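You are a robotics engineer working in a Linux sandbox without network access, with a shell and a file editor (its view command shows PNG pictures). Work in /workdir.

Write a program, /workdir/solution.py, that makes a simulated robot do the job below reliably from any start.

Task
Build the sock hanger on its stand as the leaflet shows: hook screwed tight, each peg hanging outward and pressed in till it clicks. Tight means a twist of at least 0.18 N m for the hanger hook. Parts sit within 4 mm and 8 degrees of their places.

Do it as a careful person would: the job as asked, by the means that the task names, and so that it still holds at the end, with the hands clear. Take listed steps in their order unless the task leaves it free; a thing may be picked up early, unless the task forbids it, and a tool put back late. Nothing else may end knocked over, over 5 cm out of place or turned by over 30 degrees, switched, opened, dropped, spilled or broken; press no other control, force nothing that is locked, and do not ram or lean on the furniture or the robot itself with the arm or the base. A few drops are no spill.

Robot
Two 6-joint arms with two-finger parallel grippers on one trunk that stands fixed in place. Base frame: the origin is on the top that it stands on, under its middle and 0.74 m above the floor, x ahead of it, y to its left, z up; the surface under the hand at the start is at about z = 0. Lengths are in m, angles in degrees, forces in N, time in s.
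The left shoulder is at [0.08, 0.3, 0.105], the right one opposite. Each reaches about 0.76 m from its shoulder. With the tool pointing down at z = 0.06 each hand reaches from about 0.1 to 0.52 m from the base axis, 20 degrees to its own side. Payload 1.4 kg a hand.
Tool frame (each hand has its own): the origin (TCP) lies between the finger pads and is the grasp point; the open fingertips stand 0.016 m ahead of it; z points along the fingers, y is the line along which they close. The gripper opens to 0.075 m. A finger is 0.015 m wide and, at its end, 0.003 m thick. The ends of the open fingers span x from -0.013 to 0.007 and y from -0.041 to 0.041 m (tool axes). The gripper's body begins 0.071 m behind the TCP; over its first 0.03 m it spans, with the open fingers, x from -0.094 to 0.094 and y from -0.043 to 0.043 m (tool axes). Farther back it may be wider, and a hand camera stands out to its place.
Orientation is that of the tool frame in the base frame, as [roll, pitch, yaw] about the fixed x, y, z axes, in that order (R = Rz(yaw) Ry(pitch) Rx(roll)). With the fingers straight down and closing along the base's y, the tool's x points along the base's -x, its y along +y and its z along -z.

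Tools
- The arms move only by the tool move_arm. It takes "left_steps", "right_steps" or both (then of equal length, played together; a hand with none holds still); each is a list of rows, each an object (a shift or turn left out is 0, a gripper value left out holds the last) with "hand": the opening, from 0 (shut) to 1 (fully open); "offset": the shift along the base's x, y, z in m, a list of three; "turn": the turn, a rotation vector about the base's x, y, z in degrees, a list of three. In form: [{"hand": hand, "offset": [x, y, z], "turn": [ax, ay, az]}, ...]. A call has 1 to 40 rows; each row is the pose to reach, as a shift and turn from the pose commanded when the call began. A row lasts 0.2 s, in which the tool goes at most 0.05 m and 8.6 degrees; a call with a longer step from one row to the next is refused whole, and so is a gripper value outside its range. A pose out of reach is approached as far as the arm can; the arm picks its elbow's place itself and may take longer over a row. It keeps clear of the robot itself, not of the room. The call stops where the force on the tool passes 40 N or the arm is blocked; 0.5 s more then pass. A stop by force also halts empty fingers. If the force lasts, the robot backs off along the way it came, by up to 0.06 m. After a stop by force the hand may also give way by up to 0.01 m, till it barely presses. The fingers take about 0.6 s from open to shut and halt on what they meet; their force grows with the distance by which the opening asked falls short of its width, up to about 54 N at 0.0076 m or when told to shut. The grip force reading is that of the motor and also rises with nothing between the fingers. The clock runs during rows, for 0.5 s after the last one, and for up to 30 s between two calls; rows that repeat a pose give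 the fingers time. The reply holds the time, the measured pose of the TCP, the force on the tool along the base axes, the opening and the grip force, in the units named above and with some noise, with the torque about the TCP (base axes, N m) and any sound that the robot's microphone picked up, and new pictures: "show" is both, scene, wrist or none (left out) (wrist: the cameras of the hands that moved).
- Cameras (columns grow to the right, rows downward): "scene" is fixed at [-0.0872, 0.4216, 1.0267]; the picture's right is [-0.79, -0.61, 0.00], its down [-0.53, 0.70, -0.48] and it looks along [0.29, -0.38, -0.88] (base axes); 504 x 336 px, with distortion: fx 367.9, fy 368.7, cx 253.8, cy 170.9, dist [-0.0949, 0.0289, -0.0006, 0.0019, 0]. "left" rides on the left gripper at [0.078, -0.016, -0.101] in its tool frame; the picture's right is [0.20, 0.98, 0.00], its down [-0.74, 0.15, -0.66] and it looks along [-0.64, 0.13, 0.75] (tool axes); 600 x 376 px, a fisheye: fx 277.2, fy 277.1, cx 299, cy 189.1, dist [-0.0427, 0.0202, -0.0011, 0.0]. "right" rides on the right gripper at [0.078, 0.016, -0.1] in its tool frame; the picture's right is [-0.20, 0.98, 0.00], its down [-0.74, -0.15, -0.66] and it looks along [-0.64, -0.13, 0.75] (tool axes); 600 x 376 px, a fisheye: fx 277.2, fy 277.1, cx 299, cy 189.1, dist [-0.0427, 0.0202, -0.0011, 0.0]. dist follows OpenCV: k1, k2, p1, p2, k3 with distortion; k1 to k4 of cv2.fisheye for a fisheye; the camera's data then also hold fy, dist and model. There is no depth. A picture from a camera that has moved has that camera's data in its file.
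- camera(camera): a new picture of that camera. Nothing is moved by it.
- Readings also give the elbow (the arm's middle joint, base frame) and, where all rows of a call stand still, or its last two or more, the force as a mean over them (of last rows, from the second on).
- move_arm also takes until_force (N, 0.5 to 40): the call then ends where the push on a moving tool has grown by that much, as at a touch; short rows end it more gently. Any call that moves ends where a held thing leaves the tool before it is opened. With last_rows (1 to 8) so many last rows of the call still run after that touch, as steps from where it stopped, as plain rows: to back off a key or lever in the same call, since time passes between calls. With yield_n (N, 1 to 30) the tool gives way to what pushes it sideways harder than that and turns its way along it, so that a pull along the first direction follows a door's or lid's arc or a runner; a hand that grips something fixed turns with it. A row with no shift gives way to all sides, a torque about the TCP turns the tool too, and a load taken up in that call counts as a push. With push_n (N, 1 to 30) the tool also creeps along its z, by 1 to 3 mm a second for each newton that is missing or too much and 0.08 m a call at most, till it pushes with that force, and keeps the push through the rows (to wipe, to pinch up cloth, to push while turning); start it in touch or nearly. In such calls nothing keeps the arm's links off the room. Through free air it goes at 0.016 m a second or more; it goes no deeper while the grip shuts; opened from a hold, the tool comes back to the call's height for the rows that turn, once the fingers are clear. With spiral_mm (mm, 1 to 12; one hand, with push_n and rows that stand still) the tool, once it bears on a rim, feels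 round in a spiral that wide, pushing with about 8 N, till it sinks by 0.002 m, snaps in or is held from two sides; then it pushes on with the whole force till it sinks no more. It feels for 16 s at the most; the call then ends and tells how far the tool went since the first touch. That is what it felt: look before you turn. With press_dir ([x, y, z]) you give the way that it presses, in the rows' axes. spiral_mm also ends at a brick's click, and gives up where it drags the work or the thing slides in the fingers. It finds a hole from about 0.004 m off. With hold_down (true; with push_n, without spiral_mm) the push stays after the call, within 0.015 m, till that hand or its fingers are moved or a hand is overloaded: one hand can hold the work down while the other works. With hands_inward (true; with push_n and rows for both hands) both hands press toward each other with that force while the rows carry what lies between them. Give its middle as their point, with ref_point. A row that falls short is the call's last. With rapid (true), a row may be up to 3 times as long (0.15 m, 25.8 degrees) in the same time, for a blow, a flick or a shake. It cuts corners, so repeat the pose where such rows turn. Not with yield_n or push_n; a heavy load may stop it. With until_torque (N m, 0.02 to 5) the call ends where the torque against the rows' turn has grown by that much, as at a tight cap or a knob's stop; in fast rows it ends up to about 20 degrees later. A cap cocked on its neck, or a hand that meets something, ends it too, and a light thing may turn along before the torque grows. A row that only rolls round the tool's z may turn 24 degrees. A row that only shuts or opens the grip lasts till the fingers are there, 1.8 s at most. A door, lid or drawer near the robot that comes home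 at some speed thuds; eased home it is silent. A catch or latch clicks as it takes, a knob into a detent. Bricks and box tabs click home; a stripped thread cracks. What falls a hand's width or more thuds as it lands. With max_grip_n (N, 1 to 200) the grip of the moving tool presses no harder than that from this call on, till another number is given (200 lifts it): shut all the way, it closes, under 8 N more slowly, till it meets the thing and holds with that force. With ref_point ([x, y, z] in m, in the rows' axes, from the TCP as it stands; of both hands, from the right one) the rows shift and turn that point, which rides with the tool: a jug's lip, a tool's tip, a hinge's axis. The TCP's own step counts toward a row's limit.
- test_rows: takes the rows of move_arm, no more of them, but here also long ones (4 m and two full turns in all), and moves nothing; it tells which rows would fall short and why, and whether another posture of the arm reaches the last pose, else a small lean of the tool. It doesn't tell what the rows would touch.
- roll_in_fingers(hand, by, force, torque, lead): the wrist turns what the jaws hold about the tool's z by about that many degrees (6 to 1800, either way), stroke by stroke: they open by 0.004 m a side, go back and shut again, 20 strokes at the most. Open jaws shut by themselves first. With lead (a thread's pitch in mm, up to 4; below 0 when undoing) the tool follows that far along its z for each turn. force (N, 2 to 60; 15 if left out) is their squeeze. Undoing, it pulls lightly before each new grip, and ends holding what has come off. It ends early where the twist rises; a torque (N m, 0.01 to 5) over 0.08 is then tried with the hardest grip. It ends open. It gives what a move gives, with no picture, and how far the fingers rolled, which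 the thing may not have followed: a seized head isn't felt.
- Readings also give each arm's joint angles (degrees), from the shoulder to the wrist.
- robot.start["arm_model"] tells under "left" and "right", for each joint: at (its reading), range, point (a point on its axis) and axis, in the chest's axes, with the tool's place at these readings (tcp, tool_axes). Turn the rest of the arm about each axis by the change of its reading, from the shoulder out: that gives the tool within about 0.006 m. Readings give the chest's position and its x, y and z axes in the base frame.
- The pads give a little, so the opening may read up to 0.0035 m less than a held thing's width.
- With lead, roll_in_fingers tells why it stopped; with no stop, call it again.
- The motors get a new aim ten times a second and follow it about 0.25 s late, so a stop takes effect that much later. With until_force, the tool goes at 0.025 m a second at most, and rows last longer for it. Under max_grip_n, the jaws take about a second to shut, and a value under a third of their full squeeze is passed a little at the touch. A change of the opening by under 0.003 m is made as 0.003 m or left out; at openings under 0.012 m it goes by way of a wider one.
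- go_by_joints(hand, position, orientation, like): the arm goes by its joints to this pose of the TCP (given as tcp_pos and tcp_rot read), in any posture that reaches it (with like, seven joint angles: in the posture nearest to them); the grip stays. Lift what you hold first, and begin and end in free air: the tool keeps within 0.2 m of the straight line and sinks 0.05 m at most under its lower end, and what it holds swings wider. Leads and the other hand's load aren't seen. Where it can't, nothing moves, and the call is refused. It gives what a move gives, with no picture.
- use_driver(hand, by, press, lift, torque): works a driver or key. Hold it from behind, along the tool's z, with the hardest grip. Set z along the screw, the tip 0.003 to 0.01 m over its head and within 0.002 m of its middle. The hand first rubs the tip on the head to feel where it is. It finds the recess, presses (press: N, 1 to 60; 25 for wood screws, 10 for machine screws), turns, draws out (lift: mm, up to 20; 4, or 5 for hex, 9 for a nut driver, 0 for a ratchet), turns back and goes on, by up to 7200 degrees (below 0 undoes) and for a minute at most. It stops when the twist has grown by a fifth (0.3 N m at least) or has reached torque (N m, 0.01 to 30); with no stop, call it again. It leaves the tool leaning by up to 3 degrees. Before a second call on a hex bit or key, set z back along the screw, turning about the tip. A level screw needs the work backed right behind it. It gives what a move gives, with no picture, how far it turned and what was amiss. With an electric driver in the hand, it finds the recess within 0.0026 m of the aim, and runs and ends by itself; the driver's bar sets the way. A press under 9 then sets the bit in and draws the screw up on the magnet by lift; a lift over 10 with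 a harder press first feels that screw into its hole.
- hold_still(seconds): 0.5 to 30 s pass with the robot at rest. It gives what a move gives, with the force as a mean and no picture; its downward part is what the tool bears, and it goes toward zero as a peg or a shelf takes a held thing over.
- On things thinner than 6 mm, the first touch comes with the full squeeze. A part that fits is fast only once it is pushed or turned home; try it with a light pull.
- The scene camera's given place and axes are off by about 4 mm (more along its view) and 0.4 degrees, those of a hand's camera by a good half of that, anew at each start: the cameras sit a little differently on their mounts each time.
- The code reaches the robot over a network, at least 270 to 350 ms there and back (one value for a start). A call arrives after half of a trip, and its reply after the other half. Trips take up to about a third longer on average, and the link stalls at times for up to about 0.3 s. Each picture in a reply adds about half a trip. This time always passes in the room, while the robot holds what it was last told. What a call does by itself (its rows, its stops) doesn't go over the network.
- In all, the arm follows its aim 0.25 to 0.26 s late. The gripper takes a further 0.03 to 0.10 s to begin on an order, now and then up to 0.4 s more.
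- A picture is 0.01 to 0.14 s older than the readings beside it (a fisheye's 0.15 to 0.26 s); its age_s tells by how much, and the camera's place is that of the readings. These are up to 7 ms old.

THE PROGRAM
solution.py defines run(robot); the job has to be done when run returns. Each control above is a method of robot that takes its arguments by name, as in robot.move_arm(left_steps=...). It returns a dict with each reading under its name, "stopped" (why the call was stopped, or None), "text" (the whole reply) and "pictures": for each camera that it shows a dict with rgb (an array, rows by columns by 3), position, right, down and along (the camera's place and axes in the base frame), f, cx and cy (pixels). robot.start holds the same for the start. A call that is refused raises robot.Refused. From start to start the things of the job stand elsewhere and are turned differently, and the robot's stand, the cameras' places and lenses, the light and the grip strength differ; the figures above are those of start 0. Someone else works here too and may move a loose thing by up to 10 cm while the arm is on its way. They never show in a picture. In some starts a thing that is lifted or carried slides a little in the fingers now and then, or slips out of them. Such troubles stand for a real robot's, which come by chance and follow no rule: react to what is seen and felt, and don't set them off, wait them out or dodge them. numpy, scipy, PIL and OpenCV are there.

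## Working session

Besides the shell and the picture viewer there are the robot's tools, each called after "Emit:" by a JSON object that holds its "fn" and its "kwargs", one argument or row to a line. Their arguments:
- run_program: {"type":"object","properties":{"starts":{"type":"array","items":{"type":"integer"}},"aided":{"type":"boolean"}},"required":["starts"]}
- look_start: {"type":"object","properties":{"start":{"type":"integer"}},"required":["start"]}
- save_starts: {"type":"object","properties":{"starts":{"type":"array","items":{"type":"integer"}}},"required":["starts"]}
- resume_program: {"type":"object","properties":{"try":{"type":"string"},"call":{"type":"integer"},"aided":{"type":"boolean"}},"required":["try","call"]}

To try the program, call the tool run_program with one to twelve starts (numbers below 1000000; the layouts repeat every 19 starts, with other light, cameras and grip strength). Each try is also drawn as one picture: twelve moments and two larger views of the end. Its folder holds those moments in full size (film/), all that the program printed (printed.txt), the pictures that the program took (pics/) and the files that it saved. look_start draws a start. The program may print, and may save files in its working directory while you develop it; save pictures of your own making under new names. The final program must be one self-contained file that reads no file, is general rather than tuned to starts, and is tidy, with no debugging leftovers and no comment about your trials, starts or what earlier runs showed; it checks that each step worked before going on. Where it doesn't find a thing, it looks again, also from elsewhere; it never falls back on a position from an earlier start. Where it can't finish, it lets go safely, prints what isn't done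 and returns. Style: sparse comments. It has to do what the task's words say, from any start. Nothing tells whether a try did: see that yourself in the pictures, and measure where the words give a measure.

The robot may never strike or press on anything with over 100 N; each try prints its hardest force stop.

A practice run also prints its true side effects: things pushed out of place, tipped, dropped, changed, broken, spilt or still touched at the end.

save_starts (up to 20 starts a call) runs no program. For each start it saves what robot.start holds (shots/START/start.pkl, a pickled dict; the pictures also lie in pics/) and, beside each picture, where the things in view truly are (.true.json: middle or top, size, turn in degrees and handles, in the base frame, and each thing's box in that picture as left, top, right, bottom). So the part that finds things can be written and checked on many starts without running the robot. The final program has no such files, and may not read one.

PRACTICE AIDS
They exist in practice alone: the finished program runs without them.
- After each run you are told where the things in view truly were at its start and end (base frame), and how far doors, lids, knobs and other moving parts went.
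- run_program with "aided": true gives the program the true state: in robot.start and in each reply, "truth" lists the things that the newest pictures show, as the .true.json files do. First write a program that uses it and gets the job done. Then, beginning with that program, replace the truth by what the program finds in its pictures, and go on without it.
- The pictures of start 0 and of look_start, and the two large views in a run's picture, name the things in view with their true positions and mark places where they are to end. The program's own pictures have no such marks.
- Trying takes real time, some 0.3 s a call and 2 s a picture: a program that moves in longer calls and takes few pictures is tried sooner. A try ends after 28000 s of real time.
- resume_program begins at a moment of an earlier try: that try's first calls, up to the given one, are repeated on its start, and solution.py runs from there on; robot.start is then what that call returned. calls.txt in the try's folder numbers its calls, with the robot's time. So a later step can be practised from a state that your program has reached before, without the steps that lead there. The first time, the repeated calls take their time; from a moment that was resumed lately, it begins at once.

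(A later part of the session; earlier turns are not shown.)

```bash
cd /workdir && cat src/z_dev.py exp/e5.py lg.sh lib.py sim.py t18.py t28.py dev.py mont.py
```

```text
# ================================================================ DEV ONLY
import pickle, time, os, traceback
np.set_printoptions(suppress=True, linewidth=200, precision=2)
CALLS = [0]
T0 = time.time()
def mm(v): return np.round(np.asarray(v) * 1000, 1)
def six(d): return np.round(np.asarray(d) / UNITS, 1)
def log(*a): print('[%d]' % CALLS[0], *a, flush=True)
class Proxy:
    def __init__(self, robot): self.r = robot; self.start = robot.start; self.Refused = robot.Refused; self.last = robot.start; self.truth = None
    def __getattr__(self, name):
        f = getattr(self.r, name)
        def call(**kw):
            CALLS[0] += 1
            r = f(**kw); self.last = r
            extra = [l for l in r['text'].split('\n') if not l.startswith(('time', 'left_', 'right_', 'chest', 'left joints', 'right joints', 'head pan'))]
            if (extra or r['stopped']) and name != 'camera': log('   ', name, 'stopped:', r['stopped'], extra)
            if r.get('truth'): self.truth = r['truth']
            return r
        return call
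def thing_name(t): return t.kind.name if t.kind else {STAND: 'stand', RACK: 'rack', LEAFLET: 'leaf'}[t.shape]
_look = Skills.look
def dev_look(self, hand, *a, **kw):
    t0 = time.time(); bodies = _look(self, hand, *a, **kw); view, eye = self.seen
    log('look', hand.name, 'eye', six(eye.off()), ' '.join('%s%s:%.2f/%d%s' % ('*' if b.held else '', thing_name(t), b.score, b.seen, str(six(b.off())).replace('  ', ' ') if (b.held or (t.kind and not t.built and not t.racked)) else '') for t, b in bodies.items() if b.seen), '%.1fs' % (time.time() - t0))
    im = cv2.resize(view.rgb[:, :, ::-1], None, fx=2, fy=2, interpolation=cv2.INTER_CUBIC)
    m = cv2.resize(view.free, None, fx=2, fy=2, interpolation=cv2.INTER_NEAREST) == 0
    im[m] = im[m] * 0.8 + 25
    bl = [Body(t.shape, t.T) for t in self.world.standing() if t not in bodies]
    for b, parts in zip(bodies.values(), edge_points(view, eye, list(bodies.values()), bl)):
        for p in parts:
            for u, v in p[2]: cv2.circle(im, (int((u * 2 + .5) * 16), int((v * 2 + .5) * 16)), 10, (255, 0, 255) if b.held else (0, 0, 255), -1, cv2.LINE_AA, 4)
    os.makedirs('ov', exist_ok=True); cv2.imwrite('ov/%04d_%s.jpg' % (CALLS[0], hand.name), im[::-1, ::-1], [1, 85])
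    pickle.dump((hand.name, hand.mount, hand.width(), hand.q, hand.lash, hand.read, eye.T, eye.prior, [(thing_name(t), b.T, b.held, b.score, b.seen, t.built) for t, b in bodies.items()]), open('ov/%04d.pkl' % CALLS[0], 'wb'))
    return bodies
Skills.look = dev_look
def singletons():
    out = {}
    for k, v in globals().items():
        if isinstance(v, (Shape, Kind)) or (isinstance(v, type) and v.__module__ == Shape.__module__): out[k] = v
    return out
def save(job, name):
    S = {id(v): k for k, v in singletons().items()}; S[id(job.robot)] = 'ROBOT'; memo = {}
    def enc(o):
        if id(o) in S: return ('@', S[id(o)])
        if type(o).__module__ == Shape.__module__:
            if id(o) not in memo:
                memo[id(o)] = None; memo[id(o)] = (type(o).__name__, {k: enc(v) for k, v in o.__dict__.items() if k != 'seen'})
            return ('#', id(o))
        if isinstance(o, (list, tuple)): return ('L' if isinstance(o, list) else 'T', [enc(v) for v in o])
        if isinstance(o, dict): return ('D', [(enc(k), enc(v)) for k, v in o.items()])
        return ('=', o)
    root = enc(job)
    pickle.dump((root, memo, CALLS[0]), open('ck_%04d.pkl' % CALLS[0], 'wb')); log('CHECKPOINT', name, 'real %.0fs' % (time.time() - T0), 'sim', job.robot.last.get('time'))
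def load(path, robot):
    root, memo, n = pickle.load(open(path, 'rb')); S = singletons(); S['ROBOT'] = robot
    objs = {k: object.__new__(S[c]) for k, (c, _) in memo.items()}
    def dec(o):
        t, v = o
        return S[v] if t == '@' else objs[v] if t == '#' else [dec(x) for x in v] if t == 'L' else tuple(dec(x) for x in v) if t == 'T' else {dec(a): dec(b) for a, b in v} if t == 'D' else v
    for k, (c, d) in memo.items(): objs[k].__dict__.update({a: dec(b) for a, b in d.items()})
    CALLS[0] = n
    return dec(root)
def state(hand, T=None, point=(0, 0, 0), tag=''):
    log(tag, hand.name, 'pos', mm(apply(hand.T, point)), 'miss', mm(hand.miss(T, point)) if T is not None else '', 'rot', six(between(T, hand.T))[3:] if T is not None else '', 'F', hand.force, 'M', hand.torque, 'open', mm(hand.opening), 'room %.0f' % (hand.chain.room(hand.q) / DEG))
def wrap_method(cls, name, after=None, before=None):
    f = getattr(cls, name)
    def g(self, *a, **k):
        if before: before(self, *a, **k)
        r = f(self, *a, **k)
        if after: after(self, r, *a, **k)
        return r
    setattr(cls, name, g)
def gname(g): return '%s/%d/%d' % (np.round(g.name[0]).astype(int).tolist(), g.name[1], g.name[2])
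def brief(T): return '%s yaw %.1f tilt %.1f' % (mm(T[:3, 3]), yaw_of(T) / DEG, tilt_of(T) / DEG)
wrap_method(Planner, 'next_move', lambda s, r, *a: log('PLAN', s.kind.name, mm(r[0].middle()), r[1].name, gname(r[2]), 'slot', r[3], '' if r[4] is None else 'RELAY ' + brief(r[4])))
wrap_method(Builder, 'proud', lambda s, r, hand, place: log('   part off', six(between(place, hand.T @ hand.thing.T)), 'tip %.1f' % (r * 1000), 'F', hand.force, 'M', hand.torque, 'lag', six(between(hand.sent, hand.read))[:3]))
wrap_method(Builder, 'release', lambda s, r, *a: log('   released', r.kind.name, brief(r.T)))
wrap_method(Hand, 'wiggle', before=lambda s, *a, **k: log('   wiggle'))
wrap_method(Skills, 'follow_hanger', lambda s, r, *a: log('   hanger %.2f/%d' % (s.whole.score, s.whole.seen), six(s.whole.off())))
def joints(hand, tag):
    q = hand.chain.solve(hand.sent); q0 = hand.chain.solve(hand.read)
    log(tag, 'true', mm(hand.T[:3, 3]), 'lag', mm(hand.read[:3, 3] - hand.sent[:3, 3]), np.round(rotvec(hand.read[:3, :3] @ hand.sent[:3, :3].T) / DEG, 1), 'dq', None if q is None or q0 is None else np.round((q0 - q) / DEG, 2), 'F', hand.force, 'M', hand.torque)
def stroke_done(job,hand,hook,grasp,reply):
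    z=(hook.T[2,3]-job.place(HOOKS,0)[2,3])
    job.n=getattr(job,'n',0)+1
    log('STROKE',job.n,gname(grasp),'z %.1f'%(z*1000),'yaw %.0f'%(yaw_of(hook.T)/DEG),'head %.0f'%((heading_of(hand.T)-job.bearing(hand))/DEG),'open',mm(hand.opening),'grip',reply[hand.name+'_finger_force'],'F',hand.force,'M',hand.torque,'t',reply['text'].split('\n')[0],'real %.0f'%(time.time()-T0))
    if reply['stopped'] and job.n>12:
        job.stops=getattr(job,'stops',0)+1
        if job.stops>=2 or z<.002:
            hand.grip(STROKE); r=hand.go(job.above(hand,hand.T,.02),picture=True); job.look(hand,r,hook,SEATED); log('hook',brief(inv(job.place(HOOKS,0))@hook.T)); return True
Job.stroke_done=stroke_done
_seat=Job.seat
def seat(job,hand,place):
    thing=hand.thing
    if thing.kind is not PEGS: return _seat(job,hand,place)
    kind=PEGS
    def tool(dz): return raised(place()@inv(thing.T),dz)
    def height(reply): job.look(hand,reply); return job.proud(hand,place())
    height(job.travel(hand,job.above(hand,tool(kind.entry),0.012),picture=True))
    for _ in range(1):
        height(hand.go(tool(kind.entry+0.005),picture=True))
        hand.settle(tool(kind.entry+0.004),(0.6,0.6,3),apply(thing.T,kind.tip)); job.proud(hand,place())
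        first=not job.world.of(PEGS,True)
        for dz in ((9,7,5,3,1,-1) if first else (6,2,-1)):
            now=height(hand.go(tool(dz*MM),.002,True,picture=True))
            if now>dz*MM+.002:
                now=height(hand.wiggle(tool(dz*MM),.0015,apply(thing.T,kind.tip),1.5*DEG,picture=True))
                if now>dz*MM+.002: break
        if now<.007: return True
    hand.go(tool(kind.entry+.008),.005)
    return False
Job.seat=seat
def build(job,kind):
    try: job.build(kind)
    except Trouble as e:
        log('GAVE UP',e)
        if kind is not PEGS and kind is not ARMS: raise
    save(job,kind.name)
_home=Job.is_home
Job.is_home=lambda s,t,slot:(log('   HOME?',t.kind.name,slot,six(between(s.place(t.kind,slot),t.T)),_home(s,t,slot)),_home(s,t,slot) or (t.kind is PEGS and abs(between(s.place(t.kind,slot),t.T)[2])<.009))[1]
def press(job,hand,slot,grasp):
    peg=job.filled[PEGS,slot]
    def tool(dz): return raised(flat(*peg.T[:3,3],yaw_of(job.place(PEGS,slot)))@grasp.T,dz)
    job.locate(hand,peg,job.travel(hand,job.above(hand,tool(0),.018),0.0,picture=True),SEATED)
    log('PEG',slot,gname(grasp),six(between(job.place(PEGS,slot),peg.T)))
    hand.go(tool(.005)); hand.settle(tool(.004),(1,1,3),apply(inv(grasp.T),(0,0,.0072)),2); joints(hand,'  above')
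    T=tool(0); z0=T[2,3]
    for dz in (2,5,8,11,14,18,22,26,30):
        r=hand.go(raised(T,-dz*MM),.002,True); joints(hand,'  push %d miss %s'%(dz,mm(hand.miss(T))))
        if 'click' in r['text'] or r['stopped'] or hand.force[2]>34: break
    job.look(hand,None,peg,SEATED); log('  pressed',six(between(job.place(PEGS,slot),peg.T)))
    r=hand.go(job.above(hand,T,.018),.01,picture=True); job.look(hand,r,peg,SEATED); log('  after',six(between(job.place(PEGS,slot),peg.T)))
def strip(job):
    hook=job.filled[HOOKS,0]; hand=job.hands[0]; job.park(job.hands[1])
    high=job.bearing(hand)+55*DEG
    for rep in range(3):
        heading=high-(high-yaw_of(hook.T))%QUARTER; grasp=WRENCH[round((heading-yaw_of(hook.T))/QUARTER)%4]
        T=flat(*hook.T[:3,3],yaw_of(hook.T))@grasp.T
        job.look(hand,job.travel(hand,T,STROKE,True),hook,doubt(1,1,1,1.5,1.5,4)); T=flat(*hook.T[:3,3],yaw_of(hook.T))@grasp.T
        hand.settle(T,(1,1,3),tries=2); hand.grip(0.0); c=hook.T[:3,3]; h0=heading_of(hand.T); log('STRIP',gname(grasp))
        a=0
        while heading+a*DEG>high-110*DEG:
            a-=3; r=hand.go(pose(c)@flat(0,0,0,a*DEG)@pose(-c)@T,.002,True,picture=a%15==0); joints(hand,'  cmd %d turned %.1f open %.1f'%(a,wrap(heading_of(hand.T)-h0)/DEG,hand.opening*1000))
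            if a%15==0: job.look(hand,r)
            if 'crack' in r['text'] or r['stopped'] or abs(hand.torque[2])>1.5: hand.send([hand.read]); hand.grip(STROKE); return
        hook.T=flat(*c,yaw_of(hook.T)+wrap(heading_of(hand.T)-h0)); hand.send([hand.read]); hand.grip(STROKE)
def run(robot):
    robot=Proxy(robot); job=Job(robot); w=job.world
    for h in job.hands: h.find_fingers(robot.start)
    job.survey()
    for t in w.fixtures()+w.things: log(thing_name(t),mm(t.middle()),round(yaw_of(t.T)/DEG),round(t.sure,2))
    for h in job.hands: job.park(h)
    for h in job.hands: job.use(h); job.get_bearings(h)
    save(job,'bearings')
    for kind in (HUBS,ARMS,COVERS,HOOKS): build(job,kind)
    try: job.screw()
    except Exception: traceback.print_exc()
    save(job,'screwed')
    build(job,PEGS)
    left=[s for s in range(8) if (PEGS,s) in job.filled]
    try:
        while left:
            hand,T,ch=job.plan_pressing(left); holder=job.other(hand)
            log('PRESS',hand.name,{s:gname(g) for s,g in ch.items()},'hold',mm(T[:3,3]-w.stand.T[:3,3]),round(heading_of(T)/DEG),round(180-tilt_of(T)/DEG))
            job.park(hand); job.hold_down(holder,T); joints(holder,'holder')
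            for s in sorted(ch,key=lambda s:wrap(s*45*DEG-heading_of(T))):
                left.remove(s)
                try: press(job,hand,s,ch[s])
                except Trouble as e: log('TROUBLE',e)
                holder.note(robot.last); joints(holder,'holder')
            job.park(hand); holder.go(job.above(holder,holder.T,.025))
    except Exception: traceback.print_exc()
    save(job,'pressed')
    for h in job.hands: job.park(h)
    robot.camera(camera='scene')
    strip(job)
#!/bin/bash
# compact log: lg.sh run [grep-v pattern]
sed -E 's/ (stand|leaf|rack|peg|hook|hub|arm|cover):[0-9.]+\/[0-9]+( |$)/ /g; s/ (stand|leaf|rack|peg|hook|hub|arm|cover):[0-9.]+\/[0-9]+( |$)/ /g; s/ (stand|leaf|rack|peg|hook|hub|arm|cover):[0-9.]+\/[0-9]+( |$)/ /g; s/  +/ /g' runs/$1*/printed.txt | cut -c1-170
import glob,os,json,pickle,sys,time
for f in sorted(glob.glob('/workdir/src/[a-y]_*.py')): exec(compile(open(f).read(),f,'exec'))
np.set_printoptions(suppress=True,linewidth=200,precision=2)
def loadv(path):
    p=json.load(open(path[:-4]+'.json')); p['rgb']=cv2.imread(path)[:,:,::-1].copy(); v=View(p); v.name=path; return v
def shot(k): return pickle.load(open(f'/workdir/shots/{k}/start.pkl','rb'))
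def truths(k):
    out={}
    for c in ('scene','left','right'):
        for t in json.load(open(f'/workdir/shots/{k}/pics/000_{c}.true.json'))['things']: out[(t['name'],tuple(t['centre']))]=t
    return list(out.values())
def overlay(view,objs,C):
    out=[np.zeros((0,2))]; Ts=[(s,inv(C)@T) for s,T in objs]
    for k,(s,T) in enumerate(Ts):
        i,uv,n=visible(view,s,T,Ts[:k]+Ts[k+1:]); out.append(uv)
    return np.vstack(out)

def mm(v): return np.round(np.asarray(v)*1000,1)
def six(d): return np.round(np.asarray(d)/UNITS,1)
from lib import *
class R: pass
FIX=pickle.load(open('/workdir/fix.pkl','rb'))
def setup(k,upto=None):
    """A Job with the world taken from the truth; kinds in upto are built."""
    r=R(); r.start=shot(k); job=Job(r); w=job.world
    S,L=FIX[k]; w.stand,w.leaflet=Thing(STAND,S),Thing(LEAFLET,L); w.sides=S[1,3]+np.array([-.71,.62])
    for t in truths(k):
        T=flat(*t['centre'][:2],0,t['yaw']*DEG)
        if t['name']=='hanger arm': w.things.append(Thing(ARM,T@shift(-.0458,0,0),ARMS))
        if t['name']=='hanger hub': w.things.append(Thing(HUB,T,HUBS))
        if t['name']=='hub cover': w.things.append(Thing(COVER,T,COVERS))
        if t['name']=='hanger hook': w.rack=Thing(RACK,raised(T,.008)@inv(HOOK_ON_RACK))
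    w.things += [Thing(PEG, w.rack.T @ L, PEGS) for L in PEGS_IN_RACK] + [Thing(HOOK, w.rack.T @ HOOK_ON_RACK, HOOKS)]
    for kind in upto or ():
        for s,t in enumerate(w.of(kind)[:kind.count]):
            t.T=job.place(kind,s); t.built=True; job.filled[kind,s]=t
    return job
from sim import *
for k in map(int,sys.argv[1:]):
  job=setup(k,(HUBS,ARMS) if os.environ.get('SKIP') else ()); w=job.world; print('layout',k)
  for kind in (HUBS,ARMS,COVERS,HOOKS,PEGS):
    while len(w.of(kind,True))<kind.count:
        t0=time.time(); planner=Planner(w,kind)
        slots={k:job.goals(kind,k) for k in range(kind.count) if (kind,k) not in job.filled}
        try: thing,hand,grasp,slot,spot=planner.next_move(w.of(kind,False),slots,job.busy)
        except Trouble as e: print('  FAIL',e,list(slots)); break
        job.busy=hand
        print('  ',kind.name,mm(thing.middle())[:2],hand.name,grasp.name,'%.1f'%grasp.cost,slot,'' if spot is None else 'RELAY %s %d'%(mm(spot[:2,3]),yaw_of(spot)/DEG),'%.1fs'%(time.time()-t0),flush=True)
        if spot is not None: thing.T=spot; continue
        c,v=planner.placing(hand,grasp,slots[slot])
        if kind is PEGS and v: print('      variant',v)
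        thing.T=slots[slot][v if kind is not PEGS else 0][0]; thing.built=True; job.filled[kind,slot]=thing
  print('   swing',[job.swing(h,w.of(HOOKS)[0])/DEG for h in job.hands])
  left=[s for s in range(8) if (PEGS,s) in job.filled]
  while left:
    t0=time.time()
    try: hand,T,ch=job.plan_pressing(left)
    except Trouble as e: print('  FAIL',e,left); break
    print('   press',hand.name,'hold at',mm(T[:3,3]-w.stand.T[:3,3]),round(heading_of(T)/DEG),round(180-tilt_of(T)/DEG),{s:g.name[1:] for s,g in ch.items()},'%.1fs'%(time.time()-t0)); left=[s for s in left if s not in ch]
from dev import *
class R: pass
r=R(); r.start=shot(2)
job=load('runs/014_start2/ck_0091.pkl',r); w=job.world
for t in w.fixtures()+w.things: print(thing_name(t),mm(t.middle()),round(yaw_of(t.T)/DEG),round(t.sure,2))
from lib import *
exec(open('/workdir/src/z_dev.py').read())
def looks(run):
    """(call, picture path, record) for every look of a run; record = name,mount,width,q,lash,read,eyeT,prior,items"""
    run=glob.glob('/workdir/runs/%s*'%run)[0]; out=[]
    pics=[(p,np.array(json.load(open(p[:-4]+'.json'))['position'])) for p in sorted(glob.glob(run+'/pics/*_left.png')+glob.glob(run+'/pics/*_right.png'))]
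    for f in sorted(glob.glob(run+'/ov/*.pkl')):
        d=pickle.load(open(f,'rb')); name,read=d[0],d[5]
        want=apply(read,(0.078,0.016 if name=='right' else -0.016,-0.1005))
        c=[(norm(p[1]-want),k) for k,p in enumerate(pics) if name in p[0]][:3]
        if not c: continue
        k=next((k for e,k in c if e<0.003),None)
        if k is None: continue
        out.append((int(f[-8:-4]),pics[k][0],d)); pics=pics[k+1:]
    return out
import sys,cv2,numpy as np,os
# usage: mont.py out cols scale rot files...
out,cols,sc,rot=sys.argv[1],int(sys.argv[2]),float(sys.argv[3]),int(sys.argv[4])
ims=[]
for f in sys.argv[5:]:
    crop=None
    if '@' in f: f,c=f.split('@'); crop=list(map(int,c.split(',')))
    im=cv2.imread(f)
    if crop: im=im[crop[1]:crop[3],crop[0]:crop[2]]
    if rot and 'scene' not in f: im=im[::-1,::-1]
    im=cv2.resize(im,None,fx=sc,fy=sc,interpolation=cv2.INTER_CUBIC if sc>=1 else cv2.INTER_AREA)
    cv2.putText(im,os.path.basename(f)[:-4],(4,14),0,0.5,(0,255,255),1); ims.append(im)
H=max(i.shape[0] for i in ims);W=max(i.shape[1] for i in ims)
ims=[cv2.copyMakeBorder(i,0,H-i.shape[0],0,W-i.shape[1],0) for i in ims]
while len(ims)%cols: ims.append(ims[0]*0)
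cv2.imwrite(out,np.vstack([np.hstack(ims[r:r+cols]) for r in range(0,len(ims),cols)]))
```

```bash
cd /workdir && ls runs | tail -8 && ./lg.sh 015_start20 | awk '/CHECKPOINT screwed/{f=1} f' | grep -v hanger | head -150
```

```text
011_start0
012_start0
013_start1
013_start2
014_start1
014_start2
015_start20
015_start21
[257] CHECKPOINT screwed real 1502s sim 711.5
[257] PLAN peg [ 285.6 -217.3 41.9] right [3, 0, 2]/180/25 slot 2 
[258] move_arm stopped: None ['head pan, tilt: [-1.5, 55.0]']
[258] look right eye [-0.3 -0.3 0.3 -0.2 -0.1 -0. ] peg:0.72/283 0.5s
[259] move_arm stopped: None ['head pan, tilt: [-1.5, 55.0]']
[260] move_arm stopped: None ['head pan, tilt: [-1.5, 55.0]']
[260] look right eye [ 0.1 -0.4 0.2 -0.1 -0.1 0.1] peg:0.78/300 0.5s
[261] move_arm stopped: None ['head pan, tilt: [-1.5, 55.0]']
[262] move_arm stopped: None ['head pan, tilt: [-1.5, 55.0]']
[263] move_arm stopped: None ['head pan, tilt: [-1.5, 55.0]']
[264] move_arm stopped: None ['head pan, tilt: [-1.5, 55.0]']
[264] look right eye [ 0.2 0.4 -0.1 -0.1 0. 0. ] arm:0.81/183 *peg:0.64/245[ 0.1 -0.1 -0.4 -0.4 -0.3 -0.1] 0.5s
[264] part off [ 1.5 0.5 23.3 -0.9 0.5 0.3] tip 23.3 F [-1.1 -1.5 -1.5] M [0.03 0.03 0.03] lag [ 0.5 0.3 -0.7]
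[265] move_arm stopped: None ['head pan, tilt: [-1.5, 55.0]']
[265] look right eye [-0. 0. -0.2 0.1 -0. -0. ] arm:0.84/183 *peg:0.67/251[-0.9 -0.9 1.4 1. 0.7 1.8] 0.5s
[265] part off [-1.3 2.4 16. 0.1 -0. -2.2] tip 16.0 F [-0.8 0.4 0.4] M [0. 0.01 0.01] lag [-0.9 -0.8 -1.8]
[266] move_arm stopped: None ['head pan, tilt: [-1.5, 55.0]']
[267] move_arm stopped: None ['head pan, tilt: [-1.5, 55.0]']
[267] part off [-0.4 -0.1 12.6 -0. -0.1 0.1] tip 12.6 F [4. 4.4 2.7] M [-0.04 0.12 -0.01] lag [ 0.7 -1.1 1.8]
[268] move_arm stopped: None ['head pan, tilt: [-1.5, 55.0]']
[268] look right eye [ 0.1 0.1 0.2 -0. 0. 0. ] arm:0.86/183 *peg:0.70/266[-0.2 -0.5 0.2 0.3 0.4 1. ] 0.5s
[268] part off [-0.9 0.4 10.4 -0.2 -0.2 -1.4] tip 10.4 F [1.5 1.3 0.4] M [-0.06 0.06 -0.02] lag [-0.9 -0.8 -0.4]
[269] move_arm stopped: None ['head pan, tilt: [-1.5, 55.0]']
[269] look right eye [ 0.1 0. -0.1 0.1 0. 0.1] arm:0.87/183 *peg:0.69/277[-0.2 -0.2 0. -0.1 0.7 0.4] 0.5s
[269] part off [-1. 0.5 10.2 -0.1 0.3 -0.7] tip 10.2 F [3.2 4.9 4.1] M [-0.13 0.04 -0.03] lag [-1.9 -2.3 -1.3]
[269] wiggle
[270] move_arm stopped: None ['head pan, tilt: [-1.5, 55.0]']
[270] look right eye [-0.1 0.3 -0.1 -0.1 -0.1 -0.1] arm:0.86/183 *peg:0.66/278[-0.2 -0. 0.2 0.1 0.5 0.2] 0.5s
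[270] part off [-1.8 0.2 9.9 0. 0.5 0.5] tip 9.9 F [0.9 1.3 1.5] M [-0.03 0. 0.02] lag [-1.9 -0.6 -1.2]
[271] move_arm stopped: None ['head pan, tilt: [-1.5, 55.0]']
[272] move_arm stopped: None ['head pan, tilt: [-1.5, 55.0]']
[272] look right eye [-0.1 0.4 -0.1 -0.1 0. -0.1] arm:0.87/183 *peg:0.65/288[ 0.5 0. -0.6 -0. -0.2 0.1] 0.5s
[272] part off [ 0.2 -0.6 21.8 -0.2 0.7 -0.2] tip 21.8 F [-1.7 -0.8 -1.3] M [0.05 0.01 0.01] lag [0. 0. 0.1]
[273] move_arm stopped: None ['head pan, tilt: [-1.5, 55.0]']
[273] look right eye [-0.1 0.2 0. -0. -0. -0. ] arm:0.85/183 *peg:0.64/290[-0.3 0.1 -0.2 0.1 0.3 0.1] 0.5s
[273] part off [-0.1 -0.1 18.4 0. -0.1 0.3] tip 18.4 F [-0.4 -0.2 1. ] M [-0.04 -0.01 -0.03] lag [-1.1 0.1 -2.8]
[274] move_arm stopped: None ['head pan, tilt: [-1.5, 55.0]']
[275] move_arm stopped: None ['head pan, tilt: [-1.5, 55.0]']
[276] move_arm stopped: None ['head pan, tilt: [-1.5, 55.0]']
[276] part off [-0.5 -0. 13.1 -0.1 -0. -0.1] tip 13.1 F [0.9 0.6 0.4] M [ 0.03 -0.06 0. ] lag [-0.2 0.3 0.7]
[277] move_arm stopped: None ['head pan, tilt: [-1.5, 55.0]']
[277] look right eye [-0. 0.1 0. 0. -0. -0. ] arm:0.86/179 *peg:0.68/281[-0.2 0.1 -0.2 0. 0.4 -0.3] 0.5s
[277] part off [ 0.4 -0.4 10.1 0.1 -0.1 0.3] tip 10.1 F [1.3 1.2 1.7] M [-0.07 0.01 0. ] lag [-0.4 0.5 -1.1]
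[278] move_arm stopped: None ['head pan, tilt: [-1.5, 55.0]']
[278] look right eye [-0. 0.1 0. -0. -0. -0. ] arm:0.86/176 *peg:0.69/277[-0.2 0. -0.4 -0.1 0.4 -0. ] 0.5s
[278] part off [ 0.4 -0.5 10. 0.2 0.3 0.5] tip 10.0 F [0. 1.3 1.3] M [-0.04 0.03 -0.01] lag [-1.2 0.5 -2.5]
[278] wiggle
[279] move_arm stopped: None ['head pan, tilt: [-1.5, 55.0]']
[279] look right eye [-0.1 -0.5 -0.2 0.1 -0. 0.1] arm:0.87/175 *peg:0.67/283[-0.2 0.1 -0.2 0.1 0.3 -0. ] 0.4s
[279] part off [-0.7 0.4 9.9 -0.3 0.8 -0.5] tip 9.9 F [-1.8 -2.3 -0.7] M [ 0.02 -0.04 0.05] lag [-1.9 -0.2 -2.1]
[280] move_arm stopped: None ['head pan, tilt: [-1.5, 55.0]']
[281] move_arm stopped: None ['head pan, tilt: [-1.5, 55.0]']
[281] look right eye [ 0.2 -0.2 0.1 0. 0.1 0.1] arm:0.85/175 *peg:0.67/289[-0.1 -0. -0.5 0.1 0.1 0.3] 0.4s
[281] part off [ 0.5 0.7 21.2 -0.4 -0.1 -0.2] tip 21.2 F [-1. -0.1 -2. ] M [ 0.04 -0.01 -0.03] lag [ 0.6 -0.1 0.2]
[282] move_arm stopped: None ['head pan, tilt: [-1.5, 55.0]']
[282] look right eye [-0.1 -0.1 -0.1 0. -0. 0.1] arm:0.86/175 *peg:0.62/293[ 0.1 0. -0.4 0.2 0.4 0.2] 0.4s
[282] part off [ 0.7 0.7 16.3 -0.4 -0.1 -0.5] tip 16.3 F [-0.2 0.5 0.5] M [-0.01 0.03 -0.02] lag [ 0. -0.8 -0.7]
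[283] move_arm stopped: None ['head pan, tilt: [-1.5, 55.0]']
[284] move_arm stopped: None ['head pan, tilt: [-1.5, 55.0]']
[285] move_arm stopped: None ['head pan, tilt: [-1.5, 55.0]']
[286] move_arm stopped: None ['head pan, tilt: [-1.5, 55.0]']
[287] move_arm stopped: None ['head pan, tilt: [-1.5, 55.0]']
[287] part off [-0.1 0.2 13.8 -0. 0.1 0.1] tip 13.8 F [ 0.3 1. -2.1] M [ 0.07 -0.07 -0.06] lag [ 0.4 -1.1 1.1]
[288] move_arm stopped: None ['head pan, tilt: [-1.5, 55.0]']
[288] look right eye [ 0.3 0.5 0.2 -0.1 0.1 -0.1] arm:0.87/175 *peg:0.63/289[ 0.4 0.2 -0.6 0. -0. -0.4] 0.4s
[288] part off [ 0.4 -0.9 10.8 0.1 0.4 0.7] tip 10.8 F [1.3 1.3 1.5] M [-0.08 0.04 0.05] lag [-0.6 0.3 -0.7]
[289] move_arm stopped: None ['head pan, tilt: [-1.5, 55.0]']
[289] look right eye [-0. 0.1 -0.1 -0. -0. -0. ] arm:0.85/175 *peg:0.66/274[ 0. 0.2 -0.3 0.1 0.3 -0.3] 0.4s
[289] part off [ 0.5 -1.1 10.6 0.2 0.7 1.1] tip 10.6 F [1. 2.1 3.4] M [-0.13 0.1 0.04] lag [-1. 0.3 -2.4]
[289] wiggle
[290] move_arm stopped: None ['head pan, tilt: [-1.5, 55.0]']
[290] look right eye [-0.2 0. -0.1 0. -0.1 0. ] arm:0.87/175 *peg:0.68/272[ 0.5 0.1 -0.8 0. -0.1 -0. ] 0.4s
[290] part off [-0.8 -0.7 10.6 -0. 1.6 0.6] tip 10.6 F [-1.4 -0.9 0. ] M [ 0.03 -0.07 -0.01] lag [-2. -0.4 -2.1]
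[291] move_arm stopped: None ['head pan, tilt: [-1.5, 55.0]']
[292] move_arm stopped: None ['head pan, tilt: [-1.5, 55.0]']
[292] look right eye [-0.1 0. -0. 0. -0. 0. ] arm:0.86/175 *peg:0.69/280[-0.1 -0.1 -0.3 0.1 0.3 0.2] 0.4s
[292] part off [ 1.8 -0.3 21.8 -0. 0.2 -0.2] tip 21.8 F [-1. -0.9 -0.8] M [ 0. -0.01 -0.04] lag [ 1.7 0.5 -0.5]
[293] move_arm stopped: None ['head pan, tilt: [-1.5, 55.0]']
[293] look right eye [ 0. 0. -0.1 0. 0. 0. ] arm:0.86/175 *peg:0.70/291[ 0.3 0.1 0.3 0.2 -0.3 -0.2] 0.4s
[293] part off [ 1.1 0.1 16.1 0. 1.1 -0.6] tip 16.1 F [-1. -0.9 2.1] M [-0.09 0.06 -0.05] lag [-0. -0.1 -2. ]
[294] move_arm stopped: None ['head pan, tilt: [-1.5, 55.0]']
[295] move_arm stopped: None ['head pan, tilt: [-1.5, 55.0]']
[295] part off [-0.5 0. 14.5 0.1 -0.1 -0. ] tip 14.5 F [-1.1 0.1 -1.6] M [0.02 0.01 0. ] lag [ 0.1 0.2 -0.6]
[296] move_arm stopped: None ['head pan, tilt: [-1.5, 55.0]']
[296] look right eye [ 0. -0.1 0.1 -0. -0. 0. ] arm:0.87/174 *peg:0.66/285[-0.3 0.1 -0.5 0.1 0.4 0. ] 0.4s
[296] part off [-0.4 0.4 11.1 0.3 -0.5 -0.1] tip 11.1 F [-0.3 1.2 1.1] M [-0.03 0.01 -0.02] lag [-0.8 -0.1 -1.3]
[296] wiggle
[297] move_arm stopped: None ['head pan, tilt: [-1.5, 55.0]']
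[297] look right eye [-0.1 -0.3 -0.1 0.1 -0. 0.1] arm:0.85/173 *peg:0.66/292[ 0.3 0. 0. -0. -0.4 -0.2] 0.5s
[297] part off [-2.2 0.1 10.4 -0.3 0.8 0.5] tip 10.4 F [0.2 0.2 0.2] M [-0.01 0.01 0.01] lag [-2.4 0.1 -1.3]
[298] move_arm stopped: None ['head pan, tilt: [-1.5, 55.0]']
[298] look right eye [-0.1 -0.1 -0.1 0. -0. 0. ] arm:0.86/173 *peg:0.68/292[-0.1 -0. 0.2 0. 0.2 0. ] 0.4s
[298] part off [-2.3 0.2 10.1 -0.3 0.8 0.4] tip 10.1 F [-0.7 -2.2 0.3] M [-0.01 -0.02 0.04] lag [-2.9 -0.3 -2.5]
[298] wiggle
[299] move_arm stopped: None ['head pan, tilt: [-1.5, 55.0]']
[299] look right eye [ 0. -0. 0.1 0. 0. -0. ] arm:0.86/174 *peg:0.66/292[-0.1 -0. -0. -0.1 0.1 -0.1] 0.6s
[299] part off [-3. 0.4 9.9 -0.3 0.2 0.2] tip 9.9 F [0.1 1.4 2. ] M [-0.08 0.01 -0.05] lag [-3.5 -0.9 -2.3]
[300] move_arm stopped: None ['head pan, tilt: [-1.5, 55.0]']
Trying again: the peg does not go in.
[301] move_arm stopped: None ['head pan, tilt: [-1.5, 55.0]']
[302] move_arm stopped: None ['head pan, tilt: [-1.5, 55.0]']
[302] look right eye [-0.2 1. 0.4 -0. -0.3 0.1] arm:0.85/176 *peg:0.66/198[ 0.8 -0.1 -1.6 0. -0.9 0.6] 0.4s
[303] move_arm stopped: None ['head pan, tilt: [-1.5, 55.0]']
[304] move_arm stopped: None ['head pan, tilt: [-1.5, 55.0]']
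[305] move_arm stopped: None ['head pan, tilt: [-1.5, 55.0]']
[306] move_arm stopped: None ['head pan, tilt: [-1.5, 55.0]']
[307] move_arm stopped: None ['head pan, tilt: [-1.5, 55.0]']
[307] look right eye [ 0.2 0.1 0.1 0. 0. -0.1] arm:0.86/176 peg:0.45/192[-1.1 -0.1 0.7 0.3 -0. 1.2] 0.4s
Trying again: the peg is not where it was.
[308] look right eye [-0. 0. -0. -0. 0. 0.] arm:0.85/176 2.4s
[309] move_arm stopped: None ['head pan, tilt: [-1.5, 55.0]']
[309] look right eye [ 0.3 -0.2 -0.2 0. -0.1 -0.1] hub:0.35/28 peg:0.69/308 0.5s
[311] move_arm stopped: None ['head pan, tilt: [-1.5, 55.0]']
[311] look right eye [-0.5 0.7 -0.4 -0.2 -0.1 -0.1] arm:0.12/5 0.5s
[312] move_arm stopped: None ['head pan, tilt: [-1.5, 55.0]']
[312] look right eye [-0. -0. 0.1 0. -0.1 -0.1] arm:0.96/32 peg:0.66/74 0.6s
[314] move_arm stopped: None ['head pan, tilt: [-1.5, 55.0]']
[315] move_arm stopped: None ['head pan, tilt: [-1.5, 55.0]']
[317] move_arm stopped: None ['head pan, tilt: [-1.5, 55.0]']
[318] move_arm stopped: None ['head pan, tilt: [-1.5, 55.0]']
[320] move_arm stopped: None ['head pan, tilt: [-1.5, 55.0]']
[321] move_arm stopped: None ['head pan, tilt: [-1.5, 55.0]']
[323] move_arm stopped: None ['head pan, tilt: [-1.5, 55.0]']
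[324] move_arm stopped: None ['head pan, tilt: [-1.5, 55.0]']
[324] look right eye [ 0.2 -0.2 -0.5 -0. -0.1 -0. ] arm:0.86/172 0.5s
[325] move_arm stopped: None ['head pan, tilt: [-1.5, 55.0]']
[325] look right eye [ 0.1 0.3 -0.1 -0. 0. 0.1] arm:0.83/177 peg:0.65/192 0.4s
[326] move_arm stopped: None ['head pan, tilt: [-1.5, 55.0]']
[326] look right eye [-0.4 0.1 0.4 -0.1 -0. -0. ] peg:0.69/273 0.3s
[327] move_arm stopped: None ['head pan, tilt: [-1.5, 55.0]']
[327] look right eye [-0.5 0.3 0.2 0.1 -0.1 -0.1] arm:0.91/47 peg:0.76/316 0.6s
[328] move_arm stopped: None ['head pan, tilt: [-1.5, 55.0]']
[328] look right eye [-0.1 -0.4 -0.3 0.1 -0. 0.1] arm:0.85/136 peg:0.76/312 0.5s
[329] move_arm stopped: None ['head pan, tilt: [-1.5, 55.0]']
[329] look right eye [ 0.3 0.4 0.1 -0.1 0.1 -0. ] hub:0.52/112 peg:0.65/305 0.4s
[330] move_arm stopped: None ['head pan, tilt: [-1.5, 55.0]']
[331] move_arm stopped: None ['head pan, tilt: [-1.5, 55.0]']
[331] look left eye [ 1.2 -0.2 -0.2 -0.1 -0. -0.1] arm:0.83/180 0.5s
[332] move_arm stopped: None ['head pan, tilt: [-1.5, 55.0]']
[333] move_arm stopped: None ['head pan, tilt: [-1.5, 55.0]']
[333] look right eye [-0.5 0.2 0.3 0.1 -0.1 0.1] peg:0.76/294 0.3s
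[334] move_arm stopped: None ['head pan, tilt: [-1.5, 55.0]']
[335] move_arm stopped: None ['head pan, tilt: [-1.5, 55.0]']
[335] look left eye [ 0.2 -0.1 0.4 0.2 -0.2 0. ] hub:0.54/25 0.4s
[336] move_arm stopped: None ['head pan, tilt: [-1.5, 55.0]']
[337] move_arm stopped: None ['head pan, tilt: [-1.5, 55.0]']
[337] look right eye [-0.1 0.3 0.1 0.1 -0. 0.1] peg:0.64/279 0.4s
[338] move_arm stopped: None ['head pan, tilt: [-1.5, 55.0]']
[339] move_arm stopped: None ['head pan, tilt: [-1.5, 55.0]']
[339] look left eye [ 0.6 0.8 -0.3 0. 0.1 0.1] 0.3s
```

```bash
cd /workdir && sed -i 's/| cut -c1-170/| grep -v "head pan" | cut -c1-170/' lg.sh && ./lg.sh 015_start20 | awk '/CHECKPOINT screwed/{f=1} f' | grep -E 'PLAN|Trying|HOME|released|GAVE' | head -40; echo; ./lg.sh 015_start21 | awk '/CHECKPOINT screwed/{f=1} f' | grep -E 'PLAN|Trying|HOME|released|GAVE' | head -40; python3 mont.py /tmp/a.png 2 0.7 0 runs/015_start20/ov/0260_right.jpg runs/015_start20/ov/0264_right.jpg runs/015_start20/ov/0269_right.jpg runs/015_start20/ov/0289_right.jpg
```

```text
[257] PLAN peg [ 285.6 -217.3 41.9] right [3, 0, 2]/180/25 slot 2 
Trying again: the peg does not go in.
Trying again: the peg is not where it was.
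Trying again: a peg can't be found.
Trying again: a peg can't be found.
Trying again: a peg can't be found.
Trying again: a peg can't be found.
Trying again: a peg can't be found.
[546] GAVE UP a peg can't be found

[249] PLAN peg [269.8 162. 42.5] left [0, 0, 0]/90/25 slot 3 
Trying again: the peg does not go in.
[294] released peg [481.8 130. 52.2] yaw -179.5 tilt 0.2
[294] PLAN peg [357.9 117.7 43. ] left [17, 0, 2]/180/25 slot 0 
Trying again: the peg is not where it was.
[298] PLAN peg [313.2 137.9 42. ] left [3, 0, 2]/180/25 slot 0 
[316] released peg [288.1 353.6 106.7] yaw 139.1 tilt 1.7
[316] HOME? peg 0 [ 0.5 -0.8 3.4 -1.4 1. 0.5] True
[316] PLAN peg [469.9 129.8 33.7] left [17, 0, 2]/180/25 slot 1 
[332] released peg [257.5 268.5 103. ] yaw -175.2 tilt 3.1
[332] HOME? peg 1 [-0.8 0.1 -0.7 -1.3 2.8 2.1] True
[332] PLAN peg [401. 89.1 42.2] left [0, 0, 0]/90/25 slot 2 
[351] released peg [296.5 182.6 106.7] yaw -129.5 tilt 0.2
[351] HOME? peg 2 [-0.3 -0.4 2.7 -0. -0.2 0.3] True
[351] PLAN peg [354.1 114.7 33.7] left [0, 0, 0]/270/25 slot 6 
Trying again: the peg is not where it was.
[356] PLAN peg [365.1 121.1 33.8] left [0, 0, 0]/90/25 slot 3 
Trying again: the peg is not where it was.
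[373] PLAN peg [363.8 113.5 33.7] left [0, 0, 0]/90/25 slot 3 
Trying again: the peg is not where it was.
[378] PLAN peg [362. 119. 33.8] left [0, 0, 0]/90/25 slot 3 
Trying again: the peg is not where it was.
[383] PLAN peg [364.6 120.6 34. ] left [0, 0, 0]/90/25 slot 3 
Trying again: the peg is not where it was.
[388] PLAN peg [362.3 118.8 33.6] left [0, 0, 0]/90/25 slot 3 
Trying again: the peg is not where it was.
[393] PLAN peg [365.3 120.7 33.5] left [0, 0, 0]/90/25 slot 3 
Trying again: the peg is not where it was.
[398] PLAN peg [363.3 119.5 33.5] left [0, 0, 0]/90/25 slot 3 
[399] GAVE UP the peg is not where it was
```

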